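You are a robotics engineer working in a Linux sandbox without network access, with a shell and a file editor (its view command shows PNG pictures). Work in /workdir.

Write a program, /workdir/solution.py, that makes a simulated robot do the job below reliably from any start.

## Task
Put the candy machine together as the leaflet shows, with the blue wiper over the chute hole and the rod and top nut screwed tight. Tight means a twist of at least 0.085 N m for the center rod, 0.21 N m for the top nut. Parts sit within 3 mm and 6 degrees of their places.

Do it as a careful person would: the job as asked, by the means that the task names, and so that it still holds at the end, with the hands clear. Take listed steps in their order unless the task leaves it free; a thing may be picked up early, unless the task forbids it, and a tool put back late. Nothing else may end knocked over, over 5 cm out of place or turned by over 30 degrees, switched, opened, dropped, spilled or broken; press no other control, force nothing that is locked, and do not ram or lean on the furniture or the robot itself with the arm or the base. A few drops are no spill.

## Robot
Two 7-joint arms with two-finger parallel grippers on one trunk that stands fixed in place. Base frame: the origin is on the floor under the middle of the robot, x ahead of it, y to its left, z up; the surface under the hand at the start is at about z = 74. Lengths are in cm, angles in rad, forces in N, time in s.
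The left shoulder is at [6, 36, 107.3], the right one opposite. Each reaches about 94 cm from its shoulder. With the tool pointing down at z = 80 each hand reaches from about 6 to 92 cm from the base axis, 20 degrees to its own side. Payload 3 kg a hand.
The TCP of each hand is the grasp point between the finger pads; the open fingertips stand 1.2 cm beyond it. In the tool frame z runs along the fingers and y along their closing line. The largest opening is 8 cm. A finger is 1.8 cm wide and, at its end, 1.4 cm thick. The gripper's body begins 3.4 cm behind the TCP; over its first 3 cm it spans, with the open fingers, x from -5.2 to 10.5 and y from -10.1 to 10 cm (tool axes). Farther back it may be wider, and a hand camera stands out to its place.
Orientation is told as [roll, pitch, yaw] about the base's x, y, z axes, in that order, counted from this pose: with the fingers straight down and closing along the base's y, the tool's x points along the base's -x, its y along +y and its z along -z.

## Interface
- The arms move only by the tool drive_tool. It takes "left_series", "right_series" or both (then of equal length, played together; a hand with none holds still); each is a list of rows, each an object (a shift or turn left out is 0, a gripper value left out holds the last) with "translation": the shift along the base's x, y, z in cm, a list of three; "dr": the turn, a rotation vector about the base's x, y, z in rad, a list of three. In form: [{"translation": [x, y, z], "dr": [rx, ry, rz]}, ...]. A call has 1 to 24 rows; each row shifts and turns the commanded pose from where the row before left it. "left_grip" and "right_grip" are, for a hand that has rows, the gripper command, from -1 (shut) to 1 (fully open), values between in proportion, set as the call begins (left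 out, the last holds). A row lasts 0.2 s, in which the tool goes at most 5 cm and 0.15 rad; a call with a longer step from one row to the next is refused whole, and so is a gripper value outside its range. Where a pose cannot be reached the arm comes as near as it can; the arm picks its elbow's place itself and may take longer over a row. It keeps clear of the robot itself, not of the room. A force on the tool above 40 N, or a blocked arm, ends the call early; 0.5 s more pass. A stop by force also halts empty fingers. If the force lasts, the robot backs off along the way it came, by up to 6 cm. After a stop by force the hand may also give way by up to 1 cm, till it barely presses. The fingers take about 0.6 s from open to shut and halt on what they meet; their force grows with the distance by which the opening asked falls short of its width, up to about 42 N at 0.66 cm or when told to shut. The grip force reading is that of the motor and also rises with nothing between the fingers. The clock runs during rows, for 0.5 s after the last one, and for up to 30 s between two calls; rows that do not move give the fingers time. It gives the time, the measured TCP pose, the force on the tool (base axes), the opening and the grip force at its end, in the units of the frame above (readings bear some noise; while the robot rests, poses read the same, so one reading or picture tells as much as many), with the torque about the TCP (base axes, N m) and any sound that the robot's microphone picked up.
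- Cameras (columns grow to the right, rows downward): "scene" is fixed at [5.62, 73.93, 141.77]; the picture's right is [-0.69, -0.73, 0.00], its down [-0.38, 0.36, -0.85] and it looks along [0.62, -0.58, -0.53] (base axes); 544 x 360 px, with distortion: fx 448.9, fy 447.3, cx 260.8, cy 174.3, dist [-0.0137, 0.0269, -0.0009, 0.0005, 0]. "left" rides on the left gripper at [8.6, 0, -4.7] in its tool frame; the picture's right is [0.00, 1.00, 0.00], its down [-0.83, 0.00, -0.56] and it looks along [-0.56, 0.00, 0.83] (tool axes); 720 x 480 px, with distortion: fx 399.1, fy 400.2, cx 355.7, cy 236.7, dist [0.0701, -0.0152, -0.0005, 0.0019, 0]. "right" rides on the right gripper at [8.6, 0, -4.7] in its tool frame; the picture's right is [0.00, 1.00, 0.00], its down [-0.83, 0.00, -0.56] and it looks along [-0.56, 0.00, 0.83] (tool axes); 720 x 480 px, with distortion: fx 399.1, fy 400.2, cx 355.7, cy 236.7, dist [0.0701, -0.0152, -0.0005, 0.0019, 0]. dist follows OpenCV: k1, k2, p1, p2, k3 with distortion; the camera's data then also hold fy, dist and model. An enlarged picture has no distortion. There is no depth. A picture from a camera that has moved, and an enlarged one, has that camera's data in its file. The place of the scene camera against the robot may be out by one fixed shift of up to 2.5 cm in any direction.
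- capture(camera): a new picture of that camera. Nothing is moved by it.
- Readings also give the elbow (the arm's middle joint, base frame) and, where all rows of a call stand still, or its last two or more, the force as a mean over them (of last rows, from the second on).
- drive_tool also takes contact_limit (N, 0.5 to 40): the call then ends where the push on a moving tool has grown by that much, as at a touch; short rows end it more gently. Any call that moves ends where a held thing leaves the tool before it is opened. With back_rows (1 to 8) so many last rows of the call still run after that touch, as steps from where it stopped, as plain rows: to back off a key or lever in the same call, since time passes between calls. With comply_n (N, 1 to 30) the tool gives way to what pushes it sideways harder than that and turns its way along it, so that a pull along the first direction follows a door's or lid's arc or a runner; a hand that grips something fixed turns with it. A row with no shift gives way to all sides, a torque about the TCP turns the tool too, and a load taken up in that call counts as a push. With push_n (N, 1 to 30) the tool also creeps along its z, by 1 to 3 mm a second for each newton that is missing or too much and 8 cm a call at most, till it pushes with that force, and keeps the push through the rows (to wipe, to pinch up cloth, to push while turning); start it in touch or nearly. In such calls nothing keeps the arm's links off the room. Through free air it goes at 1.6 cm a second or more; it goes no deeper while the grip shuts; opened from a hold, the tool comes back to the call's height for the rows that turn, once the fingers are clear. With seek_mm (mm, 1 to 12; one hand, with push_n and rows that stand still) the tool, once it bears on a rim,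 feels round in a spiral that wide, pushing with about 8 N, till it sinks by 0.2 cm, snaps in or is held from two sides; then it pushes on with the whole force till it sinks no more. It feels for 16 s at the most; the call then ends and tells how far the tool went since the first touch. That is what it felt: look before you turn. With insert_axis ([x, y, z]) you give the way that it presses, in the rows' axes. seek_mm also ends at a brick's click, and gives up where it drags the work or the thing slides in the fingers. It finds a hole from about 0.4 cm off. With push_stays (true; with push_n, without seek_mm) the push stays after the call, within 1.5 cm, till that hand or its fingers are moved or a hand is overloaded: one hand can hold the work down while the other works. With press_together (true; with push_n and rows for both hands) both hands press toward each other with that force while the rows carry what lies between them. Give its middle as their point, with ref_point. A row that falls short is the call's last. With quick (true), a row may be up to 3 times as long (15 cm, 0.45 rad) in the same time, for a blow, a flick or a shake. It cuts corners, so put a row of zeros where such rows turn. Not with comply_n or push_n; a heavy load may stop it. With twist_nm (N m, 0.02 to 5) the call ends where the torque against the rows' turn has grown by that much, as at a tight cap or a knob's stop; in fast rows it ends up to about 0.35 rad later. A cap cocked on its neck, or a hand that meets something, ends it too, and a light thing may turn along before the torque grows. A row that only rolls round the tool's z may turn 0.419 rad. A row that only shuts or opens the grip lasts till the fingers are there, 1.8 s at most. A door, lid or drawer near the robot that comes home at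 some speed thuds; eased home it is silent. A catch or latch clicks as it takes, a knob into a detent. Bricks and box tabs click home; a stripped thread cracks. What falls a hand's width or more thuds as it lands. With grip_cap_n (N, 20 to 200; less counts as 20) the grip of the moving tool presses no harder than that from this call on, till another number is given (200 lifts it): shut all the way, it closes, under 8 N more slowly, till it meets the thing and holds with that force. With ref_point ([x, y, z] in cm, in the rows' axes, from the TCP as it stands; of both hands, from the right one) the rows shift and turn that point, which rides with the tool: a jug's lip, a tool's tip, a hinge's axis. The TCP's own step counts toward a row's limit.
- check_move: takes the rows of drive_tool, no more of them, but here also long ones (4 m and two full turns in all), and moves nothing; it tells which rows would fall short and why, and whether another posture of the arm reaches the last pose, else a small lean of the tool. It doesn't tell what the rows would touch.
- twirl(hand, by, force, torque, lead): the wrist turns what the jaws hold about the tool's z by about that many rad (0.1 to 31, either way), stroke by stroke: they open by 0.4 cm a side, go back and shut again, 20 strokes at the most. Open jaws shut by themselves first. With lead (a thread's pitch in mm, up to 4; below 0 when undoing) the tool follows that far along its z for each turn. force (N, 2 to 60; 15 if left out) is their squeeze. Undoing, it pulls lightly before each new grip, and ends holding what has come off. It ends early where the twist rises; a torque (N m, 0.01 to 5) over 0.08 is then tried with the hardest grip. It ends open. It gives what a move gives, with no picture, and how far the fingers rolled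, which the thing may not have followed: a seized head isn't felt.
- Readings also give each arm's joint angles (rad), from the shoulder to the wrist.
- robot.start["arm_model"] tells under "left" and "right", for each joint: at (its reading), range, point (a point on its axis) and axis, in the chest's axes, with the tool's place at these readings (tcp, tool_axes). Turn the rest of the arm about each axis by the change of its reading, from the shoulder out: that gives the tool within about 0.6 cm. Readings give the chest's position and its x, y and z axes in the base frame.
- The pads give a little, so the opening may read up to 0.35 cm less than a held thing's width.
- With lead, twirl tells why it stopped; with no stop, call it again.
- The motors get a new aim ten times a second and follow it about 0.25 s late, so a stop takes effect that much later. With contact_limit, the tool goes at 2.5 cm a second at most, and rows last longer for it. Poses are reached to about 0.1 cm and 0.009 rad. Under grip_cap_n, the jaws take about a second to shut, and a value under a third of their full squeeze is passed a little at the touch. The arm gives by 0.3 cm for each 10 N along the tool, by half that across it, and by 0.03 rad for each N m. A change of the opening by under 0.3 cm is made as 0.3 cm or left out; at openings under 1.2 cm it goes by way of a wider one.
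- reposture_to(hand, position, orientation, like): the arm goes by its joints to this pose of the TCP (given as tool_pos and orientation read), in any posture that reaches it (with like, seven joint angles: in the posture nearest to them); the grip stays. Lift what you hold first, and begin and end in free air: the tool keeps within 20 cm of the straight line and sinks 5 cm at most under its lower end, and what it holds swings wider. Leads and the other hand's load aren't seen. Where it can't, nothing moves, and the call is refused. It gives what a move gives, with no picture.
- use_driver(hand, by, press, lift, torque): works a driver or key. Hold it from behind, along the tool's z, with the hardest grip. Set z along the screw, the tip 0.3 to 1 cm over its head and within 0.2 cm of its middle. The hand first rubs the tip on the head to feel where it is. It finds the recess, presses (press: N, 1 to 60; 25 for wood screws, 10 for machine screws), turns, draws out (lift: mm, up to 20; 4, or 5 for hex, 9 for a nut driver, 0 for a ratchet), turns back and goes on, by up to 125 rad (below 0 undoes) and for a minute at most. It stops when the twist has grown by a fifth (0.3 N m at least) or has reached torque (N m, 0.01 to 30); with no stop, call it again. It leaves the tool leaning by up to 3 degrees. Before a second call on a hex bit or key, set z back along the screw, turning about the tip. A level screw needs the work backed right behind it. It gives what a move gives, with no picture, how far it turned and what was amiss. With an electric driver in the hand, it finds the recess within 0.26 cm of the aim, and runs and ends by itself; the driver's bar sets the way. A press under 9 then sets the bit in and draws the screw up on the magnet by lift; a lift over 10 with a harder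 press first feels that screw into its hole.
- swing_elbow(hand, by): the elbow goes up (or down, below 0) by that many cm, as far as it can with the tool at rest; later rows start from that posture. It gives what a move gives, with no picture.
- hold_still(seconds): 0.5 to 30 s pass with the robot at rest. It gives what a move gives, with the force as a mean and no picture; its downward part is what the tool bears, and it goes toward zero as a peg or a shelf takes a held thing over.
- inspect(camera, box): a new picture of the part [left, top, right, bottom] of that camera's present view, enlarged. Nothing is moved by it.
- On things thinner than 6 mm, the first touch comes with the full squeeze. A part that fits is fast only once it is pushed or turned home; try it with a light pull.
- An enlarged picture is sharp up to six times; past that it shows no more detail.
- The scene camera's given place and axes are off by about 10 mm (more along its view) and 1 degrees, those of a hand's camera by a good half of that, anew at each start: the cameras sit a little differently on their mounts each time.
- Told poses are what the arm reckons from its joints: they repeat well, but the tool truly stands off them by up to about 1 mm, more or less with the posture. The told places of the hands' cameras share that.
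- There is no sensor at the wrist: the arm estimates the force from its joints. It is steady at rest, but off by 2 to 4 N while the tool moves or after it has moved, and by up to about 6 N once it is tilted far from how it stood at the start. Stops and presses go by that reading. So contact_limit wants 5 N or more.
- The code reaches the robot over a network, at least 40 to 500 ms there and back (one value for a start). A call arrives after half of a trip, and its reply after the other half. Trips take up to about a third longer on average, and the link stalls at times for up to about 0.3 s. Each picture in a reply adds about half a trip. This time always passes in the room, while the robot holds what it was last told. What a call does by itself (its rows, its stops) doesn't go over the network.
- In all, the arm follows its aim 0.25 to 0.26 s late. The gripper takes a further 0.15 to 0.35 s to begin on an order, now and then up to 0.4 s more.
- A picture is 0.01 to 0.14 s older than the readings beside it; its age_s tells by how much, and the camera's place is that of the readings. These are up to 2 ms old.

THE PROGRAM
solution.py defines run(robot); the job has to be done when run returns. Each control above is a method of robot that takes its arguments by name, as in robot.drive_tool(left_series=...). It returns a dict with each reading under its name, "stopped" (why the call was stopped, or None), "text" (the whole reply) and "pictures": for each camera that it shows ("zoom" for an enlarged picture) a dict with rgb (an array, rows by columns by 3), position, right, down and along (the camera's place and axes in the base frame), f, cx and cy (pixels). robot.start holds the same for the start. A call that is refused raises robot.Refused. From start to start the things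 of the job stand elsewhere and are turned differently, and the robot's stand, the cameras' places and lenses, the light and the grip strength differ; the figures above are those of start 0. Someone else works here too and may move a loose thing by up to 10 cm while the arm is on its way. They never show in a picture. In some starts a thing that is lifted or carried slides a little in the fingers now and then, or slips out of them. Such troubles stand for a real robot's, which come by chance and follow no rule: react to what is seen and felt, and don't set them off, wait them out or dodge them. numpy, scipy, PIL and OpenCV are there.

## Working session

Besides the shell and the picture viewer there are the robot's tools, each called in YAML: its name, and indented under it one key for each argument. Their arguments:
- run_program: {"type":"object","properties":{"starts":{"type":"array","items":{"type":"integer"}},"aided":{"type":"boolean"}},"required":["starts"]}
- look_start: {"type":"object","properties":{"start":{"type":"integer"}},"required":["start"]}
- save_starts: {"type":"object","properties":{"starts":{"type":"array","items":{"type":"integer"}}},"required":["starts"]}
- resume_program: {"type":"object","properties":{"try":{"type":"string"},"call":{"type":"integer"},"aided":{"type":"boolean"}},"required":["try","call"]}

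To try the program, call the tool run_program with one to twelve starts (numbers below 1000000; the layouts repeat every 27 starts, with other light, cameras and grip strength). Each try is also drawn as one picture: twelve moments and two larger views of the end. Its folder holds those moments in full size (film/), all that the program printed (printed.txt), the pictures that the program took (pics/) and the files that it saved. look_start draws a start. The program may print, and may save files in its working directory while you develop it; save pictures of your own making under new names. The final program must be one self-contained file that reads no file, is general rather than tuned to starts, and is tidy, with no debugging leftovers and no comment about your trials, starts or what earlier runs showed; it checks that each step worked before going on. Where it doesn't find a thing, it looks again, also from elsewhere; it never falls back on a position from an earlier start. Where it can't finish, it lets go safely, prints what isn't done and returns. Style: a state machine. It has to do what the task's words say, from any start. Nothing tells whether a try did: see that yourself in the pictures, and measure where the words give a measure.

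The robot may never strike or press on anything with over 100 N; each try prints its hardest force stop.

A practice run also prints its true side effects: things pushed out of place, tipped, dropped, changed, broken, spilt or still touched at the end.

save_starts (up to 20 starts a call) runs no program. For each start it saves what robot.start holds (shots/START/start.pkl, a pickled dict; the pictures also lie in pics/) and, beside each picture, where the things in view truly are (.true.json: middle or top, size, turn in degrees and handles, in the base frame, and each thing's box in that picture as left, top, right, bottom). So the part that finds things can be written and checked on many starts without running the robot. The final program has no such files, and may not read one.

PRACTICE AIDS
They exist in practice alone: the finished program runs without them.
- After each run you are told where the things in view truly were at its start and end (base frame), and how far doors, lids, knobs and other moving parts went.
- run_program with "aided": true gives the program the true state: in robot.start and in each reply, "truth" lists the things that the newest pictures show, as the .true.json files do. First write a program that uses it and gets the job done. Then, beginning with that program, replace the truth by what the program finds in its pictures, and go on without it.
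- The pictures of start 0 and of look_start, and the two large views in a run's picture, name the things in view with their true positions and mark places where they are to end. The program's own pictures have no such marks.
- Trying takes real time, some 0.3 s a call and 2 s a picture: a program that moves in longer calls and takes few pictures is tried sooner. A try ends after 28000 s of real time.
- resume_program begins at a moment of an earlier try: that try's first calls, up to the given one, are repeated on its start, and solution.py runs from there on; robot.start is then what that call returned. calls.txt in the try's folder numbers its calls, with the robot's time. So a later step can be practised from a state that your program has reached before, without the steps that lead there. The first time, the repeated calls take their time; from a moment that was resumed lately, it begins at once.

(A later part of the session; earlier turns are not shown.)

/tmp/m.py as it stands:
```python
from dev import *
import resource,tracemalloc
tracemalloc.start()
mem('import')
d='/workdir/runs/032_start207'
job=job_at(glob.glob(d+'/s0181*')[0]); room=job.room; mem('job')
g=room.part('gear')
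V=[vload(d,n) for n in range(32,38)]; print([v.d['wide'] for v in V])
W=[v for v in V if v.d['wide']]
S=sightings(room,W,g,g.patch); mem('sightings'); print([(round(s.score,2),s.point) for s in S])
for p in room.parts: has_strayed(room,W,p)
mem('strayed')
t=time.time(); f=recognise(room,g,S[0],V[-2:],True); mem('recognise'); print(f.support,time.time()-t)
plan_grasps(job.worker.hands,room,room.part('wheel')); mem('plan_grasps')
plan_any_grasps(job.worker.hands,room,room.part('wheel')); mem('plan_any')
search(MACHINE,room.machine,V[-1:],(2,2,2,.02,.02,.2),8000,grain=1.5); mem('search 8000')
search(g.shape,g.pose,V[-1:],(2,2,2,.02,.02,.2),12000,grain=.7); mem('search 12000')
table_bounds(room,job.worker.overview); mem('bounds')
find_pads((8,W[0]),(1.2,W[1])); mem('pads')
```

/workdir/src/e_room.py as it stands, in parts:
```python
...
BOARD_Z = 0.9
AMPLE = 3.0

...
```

```bash
cd /workdir; sed -i 's/^AMPLE = 3.0$/AMPLE = 3.0\nBATCH = 300/' src/e_room.py; tools/py /tmp/m.py; sed -n 109,220p src/a_geometry.py; sed -n 1,110p src/b_models.py
```

```text
import 80 MB peak; now 81 traced [0, 0]
job 98 MB peak; now 96 traced [10, 14]
[False, False, True, True, False, False]
sightings 177 MB peak; now 150 traced [37, 84]
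[(0.24, array([51.695, 58.961, 75.545])), (0.14, array([51.741, 54.461, 75.545])), (0.12, array([51.786, 49.962, 75.545]))]
strayed 186 MB peak; now 136 traced [37, 88]
recognise 249 MB peak; now 219 traced [91, 143]
0.29027972401801205 50.19923186302185
plan_grasps 249 MB peak; now 219 traced [91, 102]
plan_any 253 MB peak; now 220 traced [91, 146]
search 8000 253 MB peak; now 222 traced [103, 125]
search 12000 253 MB peak; now 228 traced [107, 129]
bounds 264 MB peak; now 242 traced [122, 167]
pads 264 MB peak; now 251 traced [130, 148]
class Region:
    """A filled polygon that answers quickly whether points lie in it."""
    CELL = 0.02

    def __init__(self, outline):
        outline = np.asarray(outline, float)
        self.corner = outline.min(0) - 3 * self.CELL
        cells = (outline - self.corner) / self.CELL
        self.grid = np.zeros(cells.max(0).astype(int)[::-1] + 4, np.uint8)
        cv2.fillPoly(self.grid, [np.round(cells).astype(np.int32)], 1)

    def holds(self, a, b):
        rows, columns = self.grid.shape
        i = np.clip((b - self.corner[1]) / self.CELL + 0.5, 0, rows - 1).astype(int)
        j = np.clip((a - self.corner[0]) / self.CELL + 0.5, 0, columns - 1).astype(int)
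        return self.grid[i, j] > 0


class Shape:
    """A solid round its z axis, with prisms added or cut, and the edges that it shows."""

    def __init__(self, radius, height, profile=None, spacing=0.2, keyed=False):
        self.radius, self.height, self.spacing, self.keyed = radius, height, spacing, keyed
        self.middle = UP * height / 2
        self.clarity = 1.0
        self.lathe = None if profile is None else Region(profile)
        self.prisms, self.blocks = [], []
        self.points, self.tangents = np.zeros((0, 3)), np.zeros((0, 3))
        self.flanks = np.zeros((0, 4))
        self.bulges = []

    def prism(self, outline, z0, z1, solid=True):
        self.prisms.append((Region(outline), z0, z1, solid))
        self.blocks.append([(x, y, z) for x, y in outline for z in (z0, z1)])

    def _edge(self, points, tangents):
        self.points = np.r_[self.points, points]
        self.tangents = np.r_[self.tangents, tangents]

    def _steps(self, length):
        count = max(1, int(round(length / self.spacing)))
        return (np.arange(count)[:, None] + 0.5) / count

    def line(self, a, b):
        a, b = np.array(a, float), np.array(b, float)
        points = a + self._steps(norm(b - a)) * (b - a)
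        self._edge(points, np.tile(unit(b - a), (len(points), 1)))

    def outline(self, corners, z):
        for a, b in zip(corners, np.roll(corners, -1, 0)):
            self.line([*a, z], [*b, z])

    def uprights(self, corners, z0, z1):
        for a in corners:
            self.line([*a, z0], [*a, z1])

    def rim(self, r, z, centre=(0, 0), span=(-np.pi, np.pi)):
        a = span[0] + self._steps(r * (span[1] - span[0]))[:, 0] * (span[1] - span[0])
        c, s = np.cos(a), np.sin(a)
        self._edge(np.c_[centre[0] + r * c, centre[1] + r * s, z + 0 * a], np.c_[-s, c, 0 * a])

    def flank(self, *profile):
        """A round wall, whose outline in a picture depends on the viewpoint."""
        for a, b in itertools.pairwise(np.array(profile, float)):
            points = a + self._steps(norm(b - a)) * (b - a)
            self.flanks = np.r_[self.flanks, np.c_[points, np.tile(unit(b - a), (len(points), 1))]]

    def bulge(self, radius, half_height, centre, z0, z1):
        """An ellipsoid's wall between the heights z0 and z1."""
        self.bulges.append((np.array([radius, radius, half_height]), UP * centre, z0, z1))

    def edges(self, eye):
        """Points and directions of all edges and outlines as seen from eye."""
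        r, z, dr, dz = self.flanks.T
        cosine = (dz * r - dr * (z - eye[2])) / (dz * np.hypot(*eye[:2]) + 1e-9)
        points, tangents = [self.points], [self.tangents]
        seen = abs(cosine) < 0.98
        for side in (1, -1):
            a = bearing(eye) + side * np.arccos(cosine[seen])
            c, s = np.cos(a), np.sin(a)
            points.append(np.c_[r[seen] * c, r[seen] * s, z[seen]])
            tangents.append(np.c_[dr[seen] * c, dr[seen] * s, dz[seen]])
        for axes, centre, z0, z1 in self.bulges:
            to_eye = (eye - centre) / axes
            share = 1 / max(to_eye @ to_eye, 1.01)
            a = 2 * np.pi * self._steps(2 * np.pi * axes[0])
            u, v = turn_onto(UP, unit(to_eye)).T[:2]
            ring = centre + axes * (share * to_eye + np.sqrt(1 - share) * (np.cos(a) * u + np.sin(a) * v))
            kept = (ring[:, 2] > z0) & (ring[:, 2] < z1)
            points.append(ring[kept])
            tangents.append(unit(axes * (np.cos(a) * v - np.sin(a) * u))[kept])
        points, tangents = np.concatenate(points), np.concatenate(tangents)
        return points, tangents, np.arange(len(points)) >= len(self.points)

    def holds(self, points):
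        x, y, z = np.moveaxis(points, -1, 0)
        inside = self.lathe.holds(np.hypot(x, y), z) if self.lathe else np.zeros(z.shape, bool)
        for region, z0, z1, solid in self.prisms:
            inside[(z > z0) & (z < z1) & region.holds(x, y)] = solid
        return inside

    def hides(self, points, eye, start=0.0):
        """Whether the solid lies between the points and the eye (all in its own frame)."""
        rays = unit(eye - points)
        bound = np.hypot(self.radius, self.height / 2)
        closest = ((self.middle - points) * rays).sum(1)
        near = np.maximum(closest - bound, start)
        far = np.maximum(np.minimum(closest + bound, norm(eye - points, axis=1)), near)
        depth = near[:, None] + (far - near)[:, None] * np.linspace(0, 1, 90)
        return self.holds(points[:, None] + depth[..., None] * rays[:, None]).any(1)


# ---------------------------------------------------------------- models of the things

def turned(profile, rims, flanks, spacing, keyed=False):
    """A shape from its profile, with the indices of its sharp rims and its round walls."""
    profile = np.array(profile, float)
    shape = Shape(*profile.max(0), profile, spacing, keyed)
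    for i in rims:
        shape.rim(*profile[i])
    for i in flanks:
        shape.flank(profile[i], profile[i + 1])
    return shape


def hexagon(across_flats):
    return polygon(across_flats / np.sqrt(3), 6)


def square(side):
    return polygon(side / np.sqrt(2), 4, np.pi / 4)


def gear_shape():
    shape = Shape(2.45, 2.8, [(0, 0), (2.2, 0), (2.2, 0.78), (0, 0.78)], 0.12, keyed=True)
    hub = hexagon(2.2)
    shape.prism(hub, 0.7, 2.78)
    shape.prism(polygon(0.55, 24), -1, 4, solid=False)
    shape.uprights(hub, 0.78, 2.78)
    for z in (0.78, 2.78):
        shape.outline(hub, z)
    for z in (0, 2.78):
        shape.rim(0.547, z)
    for a in np.arange(24) * np.pi / 12:
        tooth = box(2.2, 2.44, -0.117, 0.117) @ turn(UP * a)[:2, :2].T
        shape.prism(tooth, 0, 0.78)
        shape.line([*tooth[1], 0], [*tooth[1], 0.78])
        for z in (0, 0.78):
            shape.rim(2.2, z, span=(a + 0.06, a + 0.2))
            for start, end in itertools.pairwise(tooth):
                shape.line([*start, z], [*end, z])
    return shape


def wheel_shape():
    shape = turned([(0, 0), (4.4, 0), (4.4, 1.1), (1.853, 1.1), (1.853, 2.395), (0, 2.395)],
                   [1, 2, 3, 4], [1, 3], 0.2, keyed=True)
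    for centre in polygon(3.095, 6):
        shape.prism(polygon(0.98, 24, 0, centre), -1, 3, solid=False)
        shape.rim(0.977, 0, centre)
        shape.rim(0.977, 1.1, centre)
    shape.spacing = 0.1
    hole = hexagon(2.307)
    shape.prism(hole, -1, 3, solid=False)
    shape.outline(hole, 0)
    shape.outline(hole, 2.395)
    shape.uprights(hole, 0, 2.395)
    return shape


def wiper_shape():
    """The hub stands on the z axis and the fan points along x."""
    shape = turned([(0, 0), (1.3, 0), (1.3, 1.7), (0, 1.7)], [2], [1], 0.1, keyed=True)
    shape.radius = 4.4
    half = 1.043
    shape.prism([(0, 0)] + [4.39 * heading(a)[:2] for a in np.linspace(-half, half, 20)], 0, 0.24)
    shape.prism(square(0.77), -1, 3, solid=False)
    shape.outline(square(0.77), 0)
    shape.outline(square(0.77), 1.7)
    shape.rim(1.3, 0, span=(1.1, 2 * np.pi - 1.1))
    shape.rim(1.3, 0.24, span=(-1, 1))
    shape.spacing = 0.15
    for z in (0, 0.24):
        shape.rim(4.39, z, span=(-half, half))
        for a in (-half, half):
            shape.line(1.3 * heading(a) + UP * z, 4.39 * heading(a) + UP * z)
    return shape


def rod_shape(foot=0.0):
    profile = [(0, 0), (0.697, 0), (0.697, 1.58), (0.697, 8.58), (0.28, 8.58), (0.28, 10.7), (0.2, 10.9), (0, 10.9)]
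    shape = turned(np.add(profile, (0, foot)), [], [1, 2, 4], 0.16)
    shape.spacing = 0.07
    for r, z in ((0.697, 0), (0.697, 1.58), (0.697, 8.58), (0.24, 10.85)):
        shape.rim(r, foot + z)
    return shape


def globe_shape():
    """Clear, so it hides nothing and its edges are faint."""
    shape = Shape(6.6, 11.15, None, 0.25)
    shape.clarity = 0.75
    shape.bulge(6.53, 5.72, 4.41, 1.0, 9.5)
    shape.bulge(6.24, 5.45, 4.41, 1.2, 9.3)
    shape.rim(5.18, 0)
    shape.spacing = 0.14
    for r in (2.39, 2.7):
        shape.rim(r, 11.15)
        shape.flank((r, 9.9), (r, 11.15))
    return shape


def lid_shape():
    shape = turned([(0.357, 0), (2.17, 0), (2.17, 0.59), (2.895, 0.59), (2.895, 1.39), (0.357, 1.595)],
                   [1, 3, 4], [1, 3], 0.14)
    shape.spacing = 0.07
    shape.rim(0.357, 1.595)
    return shape


def nut_shape():
    return turned([(0.3, 0), (0.79, 0), (0.79, 0.63), (1.4, 0.63), (1.4, 1.53), (1.2, 1.99), (0, 2.25), (0, 1.4),
```

```bash
cd /workdir; ls; wc -l src/*; cat tools/build.sh
```

```text
__pycache__
exp
pics
runs
shots
solution.py
src
src_019
src_022
src_023
src_024
src_031
start0
tools
   220 src/a_geometry.py
   185 src/b_models.py
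   266 src/c_vision.py
   283 src/d_hand.py
   293 src/e_room.py
   268 src/f_plan.py
   172 src/g_find.py
   186 src/h_crew.py
   220 src/i_work.py
   173 src/j_job.py
  2266 total
#!/bin/bash
# build.sh [experiment.py] : solution.py from src (without z_*.py if an experiment is given)
cd /workdir
if [ -n "$1" ]; then cat $(ls src/*.py) exp/common.py "$1" > solution.py; else cat src/*.py > solution.py; fi
python -m py_compile solution.py && wc -l solution.py
```

```bash
cd /workdir; cat src/a_geometry.py src/b_models.py
```

```text
"""Assembles the candy machine of the leaflet with a two-armed robot.

Every part is found by fitting a model of its edges to hand camera pictures. The
same fit tells how a part sits in the fingers and whether it ended in its place.
Lengths are in cm and angles in rad; a pose is a 4 x 4 matrix.
"""
import copy
import itertools
from collections import Counter, namedtuple
from dataclasses import dataclass, replace
from enum import Enum, auto
from functools import cached_property, reduce

import cv2
import numpy as np
from scipy.spatial.transform import Rotation

UP = np.array([0.0, 0.0, 1.0])
rad = np.radians
norm = np.linalg.norm
inverse = np.linalg.inv


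# ---------------------------------------------------------------- geometry

def unit(v):
    return v / np.maximum(norm(v, axis=-1, keepdims=True), 1e-9)


def dot(a, b):
    return (a * b).sum(-1)


def turn(vector):
    return Rotation.from_rotvec(vector).as_matrix()


def turn_of(matrix):
    return Rotation.from_matrix(matrix[..., :3, :3]).as_rotvec()


def turn_onto(a, b):
    """The shortest rotation that takes direction a to direction b."""
    axis = np.cross(a, b)
    return turn(unit(axis) * np.arctan2(norm(axis), np.dot(a, b)))


def pose(position=(0, 0, 0), rotation=np.eye(3)):
    T = np.eye(4)
    T[:3, :3], T[:3, 3] = rotation, position
    return T


def spin(angle):
    return pose(rotation=turn(UP * angle))


def lift(height):
    return pose(UP * height)


def apply(T, points):
    return np.asarray(points, float) @ T[:3, :3].T + T[:3, 3]


def shifted(poses, by):
    poses = np.array(poses)
    poses[..., :3, 3] += by
    return poses


def heading(angle):
    return np.array([np.cos(angle), np.sin(angle), 0.0])


def bearing(v):
    return np.arctan2(v[1], v[0])


def wrap(angle, period=2 * np.pi):
    return (angle + period / 2) % period - period / 2


def angle_between(a, b):
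    return np.arctan2(norm(np.cross(a, b)), np.dot(a, b))


def lean_of(T):
    """The angle of a pose's z axis from straight up."""
    return angle_between(T[:3, 2], UP)


def levelled(T, height=0.0):
    """The pose set upright about the point at a height on its axis."""
    return pose(apply(T, height * UP) - height * UP) @ spin(bearing(T[:3, 0]))


def polygon(radius, corners, phase=0.0, centre=(0, 0)):
    a = phase + np.arange(corners) * 2 * np.pi / corners
    return np.c_[np.cos(a), np.sin(a)] * radius + centre


def box(x0, x1, y0, y1):
    return np.array([[x0, y0], [x1, y0], [x1, y1], [x0, y1]], float)


# ---------------------------------------------------------------- shapes

class Region:
    """A filled polygon that answers quickly whether points lie in it."""
    CELL = 0.02

    def __init__(self, outline):
        outline = np.asarray(outline, float)
        self.corner = outline.min(0) - 3 * self.CELL
        cells = (outline - self.corner) / self.CELL
        self.grid = np.zeros(cells.max(0).astype(int)[::-1] + 4, np.uint8)
        cv2.fillPoly(self.grid, [np.round(cells).astype(np.int32)], 1)

    def holds(self, a, b):
        rows, columns = self.grid.shape
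        i = np.clip((b - self.corner[1]) / self.CELL + 0.5, 0, rows - 1).astype(int)
        j = np.clip((a - self.corner[0]) / self.CELL + 0.5, 0, columns - 1).astype(int)
        return self.grid[i, j] > 0


class Shape:
    """A solid round its z axis, with prisms added or cut, and the edges that it shows."""

    def __init__(self, radius, height, profile=None, spacing=0.2, keyed=False):
        self.radius, self.height, self.spacing, self.keyed = radius, height, spacing, keyed
        self.middle = UP * height / 2
        self.clarity = 1.0
        self.lathe = None if profile is None else Region(profile)
        self.prisms, self.blocks = [], []
        self.points, self.tangents = np.zeros((0, 3)), np.zeros((0, 3))
        self.flanks = np.zeros((0, 4))
        self.bulges = []

    def prism(self, outline, z0, z1, solid=True):
        self.prisms.append((Region(outline), z0, z1, solid))
        self.blocks.append([(x, y, z) for x, y in outline for z in (z0, z1)])

    def _edge(self, points, tangents):
        self.points = np.r_[self.points, points]
        self.tangents = np.r_[self.tangents, tangents]

    def _steps(self, length):
        count = max(1, int(round(length / self.spacing)))
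        return (np.arange(count)[:, None] + 0.5) / count

    def line(self, a, b):
        a, b = np.array(a, float), np.array(b, float)
        points = a + self._steps(norm(b - a)) * (b - a)
        self._edge(points, np.tile(unit(b - a), (len(points), 1)))

    def outline(self, corners, z):
        for a, b in zip(corners, np.roll(corners, -1, 0)):
            self.line([*a, z], [*b, z])

    def uprights(self, corners, z0, z1):
        for a in corners:
            self.line([*a, z0], [*a, z1])

    def rim(self, r, z, centre=(0, 0), span=(-np.pi, np.pi)):
        a = span[0] + self._steps(r * (span[1] - span[0]))[:, 0] * (span[1] - span[0])
        c, s = np.cos(a), np.sin(a)
        self._edge(np.c_[centre[0] + r * c, centre[1] + r * s, z + 0 * a], np.c_[-s, c, 0 * a])

    def flank(self, *profile):
        """A round wall, whose outline in a picture depends on the viewpoint."""
        for a, b in itertools.pairwise(np.array(profile, float)):
            points = a + self._steps(norm(b - a)) * (b - a)
            self.flanks = np.r_[self.flanks, np.c_[points, np.tile(unit(b - a), (len(points), 1))]]

    def bulge(self, radius, half_height, centre, z0, z1):
        """An ellipsoid's wall between the heights z0 and z1."""
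        self.bulges.append((np.array([radius, radius, half_height]), UP * centre, z0, z1))

    def edges(self, eye):
        """Points and directions of all edges and outlines as seen from eye."""
        r, z, dr, dz = self.flanks.T
        cosine = (dz * r - dr * (z - eye[2])) / (dz * np.hypot(*eye[:2]) + 1e-9)
        points, tangents = [self.points], [self.tangents]
        seen = abs(cosine) < 0.98
        for side in (1, -1):
            a = bearing(eye) + side * np.arccos(cosine[seen])
            c, s = np.cos(a), np.sin(a)
            points.append(np.c_[r[seen] * c, r[seen] * s, z[seen]])
            tangents.append(np.c_[dr[seen] * c, dr[seen] * s, dz[seen]])
        for axes, centre, z0, z1 in self.bulges:
            to_eye = (eye - centre) / axes
            share = 1 / max(to_eye @ to_eye, 1.01)
            a = 2 * np.pi * self._steps(2 * np.pi * axes[0])
            u, v = turn_onto(UP, unit(to_eye)).T[:2]
            ring = centre + axes * (share * to_eye + np.sqrt(1 - share) * (np.cos(a) * u + np.sin(a) * v))
            kept = (ring[:, 2] > z0) & (ring[:, 2] < z1)
            points.append(ring[kept])
            tangents.append(unit(axes * (np.cos(a) * v - np.sin(a) * u))[kept])
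        points, tangents = np.concatenate(points), np.concatenate(tangents)
        return points, tangents, np.arange(len(points)) >= len(self.points)

    def holds(self, points):
        x, y, z = np.moveaxis(points, -1, 0)
        inside = self.lathe.holds(np.hypot(x, y), z) if self.lathe else np.zeros(z.shape, bool)
        for region, z0, z1, solid in self.prisms:
            inside[(z > z0) & (z < z1) & region.holds(x, y)] = solid
        return inside

    def hides(self, points, eye, start=0.0):
        """Whether the solid lies between the points and the eye (all in its own frame)."""
        rays = unit(eye - points)
        bound = np.hypot(self.radius, self.height / 2)
        closest = ((self.middle - points) * rays).sum(1)
        near = np.maximum(closest - bound, start)
        far = np.maximum(np.minimum(closest + bound, norm(eye - points, axis=1)), near)
        depth = near[:, None] + (far - near)[:, None] * np.linspace(0, 1, 90)
        return self.holds(points[:, None] + depth[..., None] * rays[:, None]).any(1)


# ---------------------------------------------------------------- models of the things

def turned(profile, rims, flanks, spacing, keyed=False):
    """A shape from its profile, with the indices of its sharp rims and its round walls."""
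    profile = np.array(profile, float)
    shape = Shape(*profile.max(0), profile, spacing, keyed)
    for i in rims:
        shape.rim(*profile[i])
    for i in flanks:
        shape.flank(profile[i], profile[i + 1])
    return shape


def hexagon(across_flats):
    return polygon(across_flats / np.sqrt(3), 6)


def square(side):
    return polygon(side / np.sqrt(2), 4, np.pi / 4)


def gear_shape():
    shape = Shape(2.45, 2.8, [(0, 0), (2.2, 0), (2.2, 0.78), (0, 0.78)], 0.12, keyed=True)
    hub = hexagon(2.2)
    shape.prism(hub, 0.7, 2.78)
    shape.prism(polygon(0.55, 24), -1, 4, solid=False)
    shape.uprights(hub, 0.78, 2.78)
    for z in (0.78, 2.78):
        shape.outline(hub, z)
    for z in (0, 2.78):
        shape.rim(0.547, z)
    for a in np.arange(24) * np.pi / 12:
        tooth = box(2.2, 2.44, -0.117, 0.117) @ turn(UP * a)[:2, :2].T
        shape.prism(tooth, 0, 0.78)
        shape.line([*tooth[1], 0], [*tooth[1], 0.78])
        for z in (0, 0.78):
            shape.rim(2.2, z, span=(a + 0.06, a + 0.2))
            for start, end in itertools.pairwise(tooth):
                shape.line([*start, z], [*end, z])
    return shape


def wheel_shape():
    shape = turned([(0, 0), (4.4, 0), (4.4, 1.1), (1.853, 1.1), (1.853, 2.395), (0, 2.395)],
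                   [1, 2, 3, 4], [1, 3], 0.2, keyed=True)
    for centre in polygon(3.095, 6):
        shape.prism(polygon(0.98, 24, 0, centre), -1, 3, solid=False)
        shape.rim(0.977, 0, centre)
        shape.rim(0.977, 1.1, centre)
    shape.spacing = 0.1
    hole = hexagon(2.307)
    shape.prism(hole, -1, 3, solid=False)
    shape.outline(hole, 0)
    shape.outline(hole, 2.395)
    shape.uprights(hole, 0, 2.395)
    return shape


def wiper_shape():
    """The hub stands on the z axis and the fan points along x."""
    shape = turned([(0, 0), (1.3, 0), (1.3, 1.7), (0, 1.7)], [2], [1], 0.1, keyed=True)
    shape.radius = 4.4
    half = 1.043
    shape.prism([(0, 0)] + [4.39 * heading(a)[:2] for a in np.linspace(-half, half, 20)], 0, 0.24)
    shape.prism(square(0.77), -1, 3, solid=False)
    shape.outline(square(0.77), 0)
    shape.outline(square(0.77), 1.7)
    shape.rim(1.3, 0, span=(1.1, 2 * np.pi - 1.1))
    shape.rim(1.3, 0.24, span=(-1, 1))
    shape.spacing = 0.15
    for z in (0, 0.24):
        shape.rim(4.39, z, span=(-half, half))
        for a in (-half, half):
            shape.line(1.3 * heading(a) + UP * z, 4.39 * heading(a) + UP * z)
    return shape


def rod_shape(foot=0.0):
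    profile = [(0, 0), (0.697, 0), (0.697, 1.58), (0.697, 8.58), (0.28, 8.58), (0.28, 10.7), (0.2, 10.9), (0, 10.9)]
    shape = turned(np.add(profile, (0, foot)), [], [1, 2, 4], 0.16)
    shape.spacing = 0.07
    for r, z in ((0.697, 0), (0.697, 1.58), (0.697, 8.58), (0.24, 10.85)):
        shape.rim(r, foot + z)
    return shape


def globe_shape():
    """Clear, so it hides nothing and its edges are faint."""
    shape = Shape(6.6, 11.15, None, 0.25)
    shape.clarity = 0.75
    shape.bulge(6.53, 5.72, 4.41, 1.0, 9.5)
    shape.bulge(6.24, 5.45, 4.41, 1.2, 9.3)
    shape.rim(5.18, 0)
    shape.spacing = 0.14
    for r in (2.39, 2.7):
        shape.rim(r, 11.15)
        shape.flank((r, 9.9), (r, 11.15))
    return shape


def lid_shape():
    shape = turned([(0.357, 0), (2.17, 0), (2.17, 0.59), (2.895, 0.59), (2.895, 1.39), (0.357, 1.595)],
                   [1, 3, 4], [1, 3], 0.14)
    shape.spacing = 0.07
    shape.rim(0.357, 1.595)
    return shape


def nut_shape():
    return turned([(0.3, 0), (0.79, 0), (0.79, 0.63), (1.4, 0.63), (1.4, 1.53), (1.2, 1.99), (0, 2.25), (0, 1.4),
                   (0.3, 1.4)], [0, 1, 3, 4, 5], [1, 3, 4], 0.08)


def dish_shape():
    return turned([(0, 0), (2.097, 0), (2.097, 0.73), (2.7, 2.0), (2.537, 2.0), (1.89, 0.3), (0, 0.3)],
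                  [1, 3, 4, 5], [1, 2], 0.14)


SEAT_X, FLOOR_Z, LEDGE_Z, RIM_Z, SQUARE_Z, POST_Z = 9.41, 6.98, 9.56, 10.1, 11.9, 13.1


def machine_shape():
    """The base stands on the table with its post on the z axis and its chute along x."""
    shape = turned([(0, 0), (6.2, 0), (6.2, 0.95), (5.9, 0.95), (5.4, 7.5), (5.7, LEDGE_Z), (5.7, RIM_Z),
                    (5.284, RIM_Z), (5.284, LEDGE_Z), (4.583, LEDGE_Z), (4.583, FLOOR_Z), (0.5, FLOOR_Z),
                    (0.5, 10.07), (0.3, 10.07), (0.3, POST_Z), (0, POST_Z)], [5, 6, 7, 9], [], 0.25, keyed=True)
    shape.radius = 7.0
    shape.spacing = 0.12
    shape.rim(1.04, FLOOR_Z, (3.1, 0))
    shape.rim(0.506, 10.07)
    shape.flank((0.31, 12.0), (0.31, 12.9))
    shape.prism(square(0.685), 10, SQUARE_Z)
    shape.outline(square(0.685), SQUARE_Z)
    shape.uprights(square(0.685), 10.07, SQUARE_Z)
    shape.prism(box(5, 6.39, -1.6, 1.6), 3.45, 5.49)
    for side in (-1.608, 1.608):
        shape.line([6.39, side, 3.45], [6.39, side, 5.49])
    for z in (3.45, 5.49):
        shape.line([6.39, -1.608, z], [6.39, 1.608, z])
    shape.spacing = 0.2
    for r in (2.237, 2.597):
        shape.rim(r, 1.306, (SEAT_X, 0))
    shape.rim(3.36, 0.32, (SEAT_X, 0), (-1.2, 1.2))
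    return shape


LEAFLET_LEAN, LEAFLET_HALF = rad(30), 21.0


def leaflet_shape():
    """Its foot lies along y, and it faces x."""
    shape = Shape(LEAFLET_HALF, 1.0, None, 0.6, keyed=True)
    top = 29.7 * np.array([-np.sin(LEAFLET_LEAN), 0, np.cos(LEAFLET_LEAN)])
    left, right = np.array([[0, -LEAFLET_HALF, 0.3], [0, LEAFLET_HALF, 0.3]])
    for a, b in itertools.pairwise([left + top, left, right, right + top]):
        shape.line(a, b)
    return shape


def pads_shape(width):
    """The edges of the two dark finger pads in the tool frame, at an opening."""
    shape = Shape(6.0, 0.6, None, 0.05, keyed=True)
    for side in (-1, 1):
        for a, b in (((0.862, 0.949, -0.45), (0.862, 0.949, 0.85)), ((0.89, 0.1, -0.55), (0.89, 0.8, -0.55)),
                     ((-0.89, 0.1, -0.54), (-0.89, 0.72, -0.54)), ((0.72, 0.1, 1.097), (0.72, 0.8, 1.097)),
                     ((0.7, 0.804, -0.583), (-0.7, 0.804, -0.583)), ((-0.35, 0, -0.53), (-0.78, 0, -0.53))):
            shape.line(*((np.array(p) + [0, width / 2, 0]) * [1, side, 1] for p in (a, b)))
    return shape


def fingers_shape(width):
    """The room that the fingers take up in the tool frame, for what they hide."""
    shape = Shape(width / 2 + 3.5, 1.4)
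    shape.middle = np.zeros(3)
    for side in (-1, 1):
        for z0, z1, half, inner, outer in ((-0.65, 1.28, 0.95, -0.04, 1.55), (-1.6, -0.6, 1.05, 0.6, 2.1),
                                           (-3.5, -1.6, 1.15, 0.6, 2.9)):
            shape.prism(box(-half, half, side * (width / 2 + inner), side * (width / 2 + outer)), z0, z1)
    return shape


MACHINE = machine_shape()
FITTED_ROD = rod_shape(SQUARE_Z)
```

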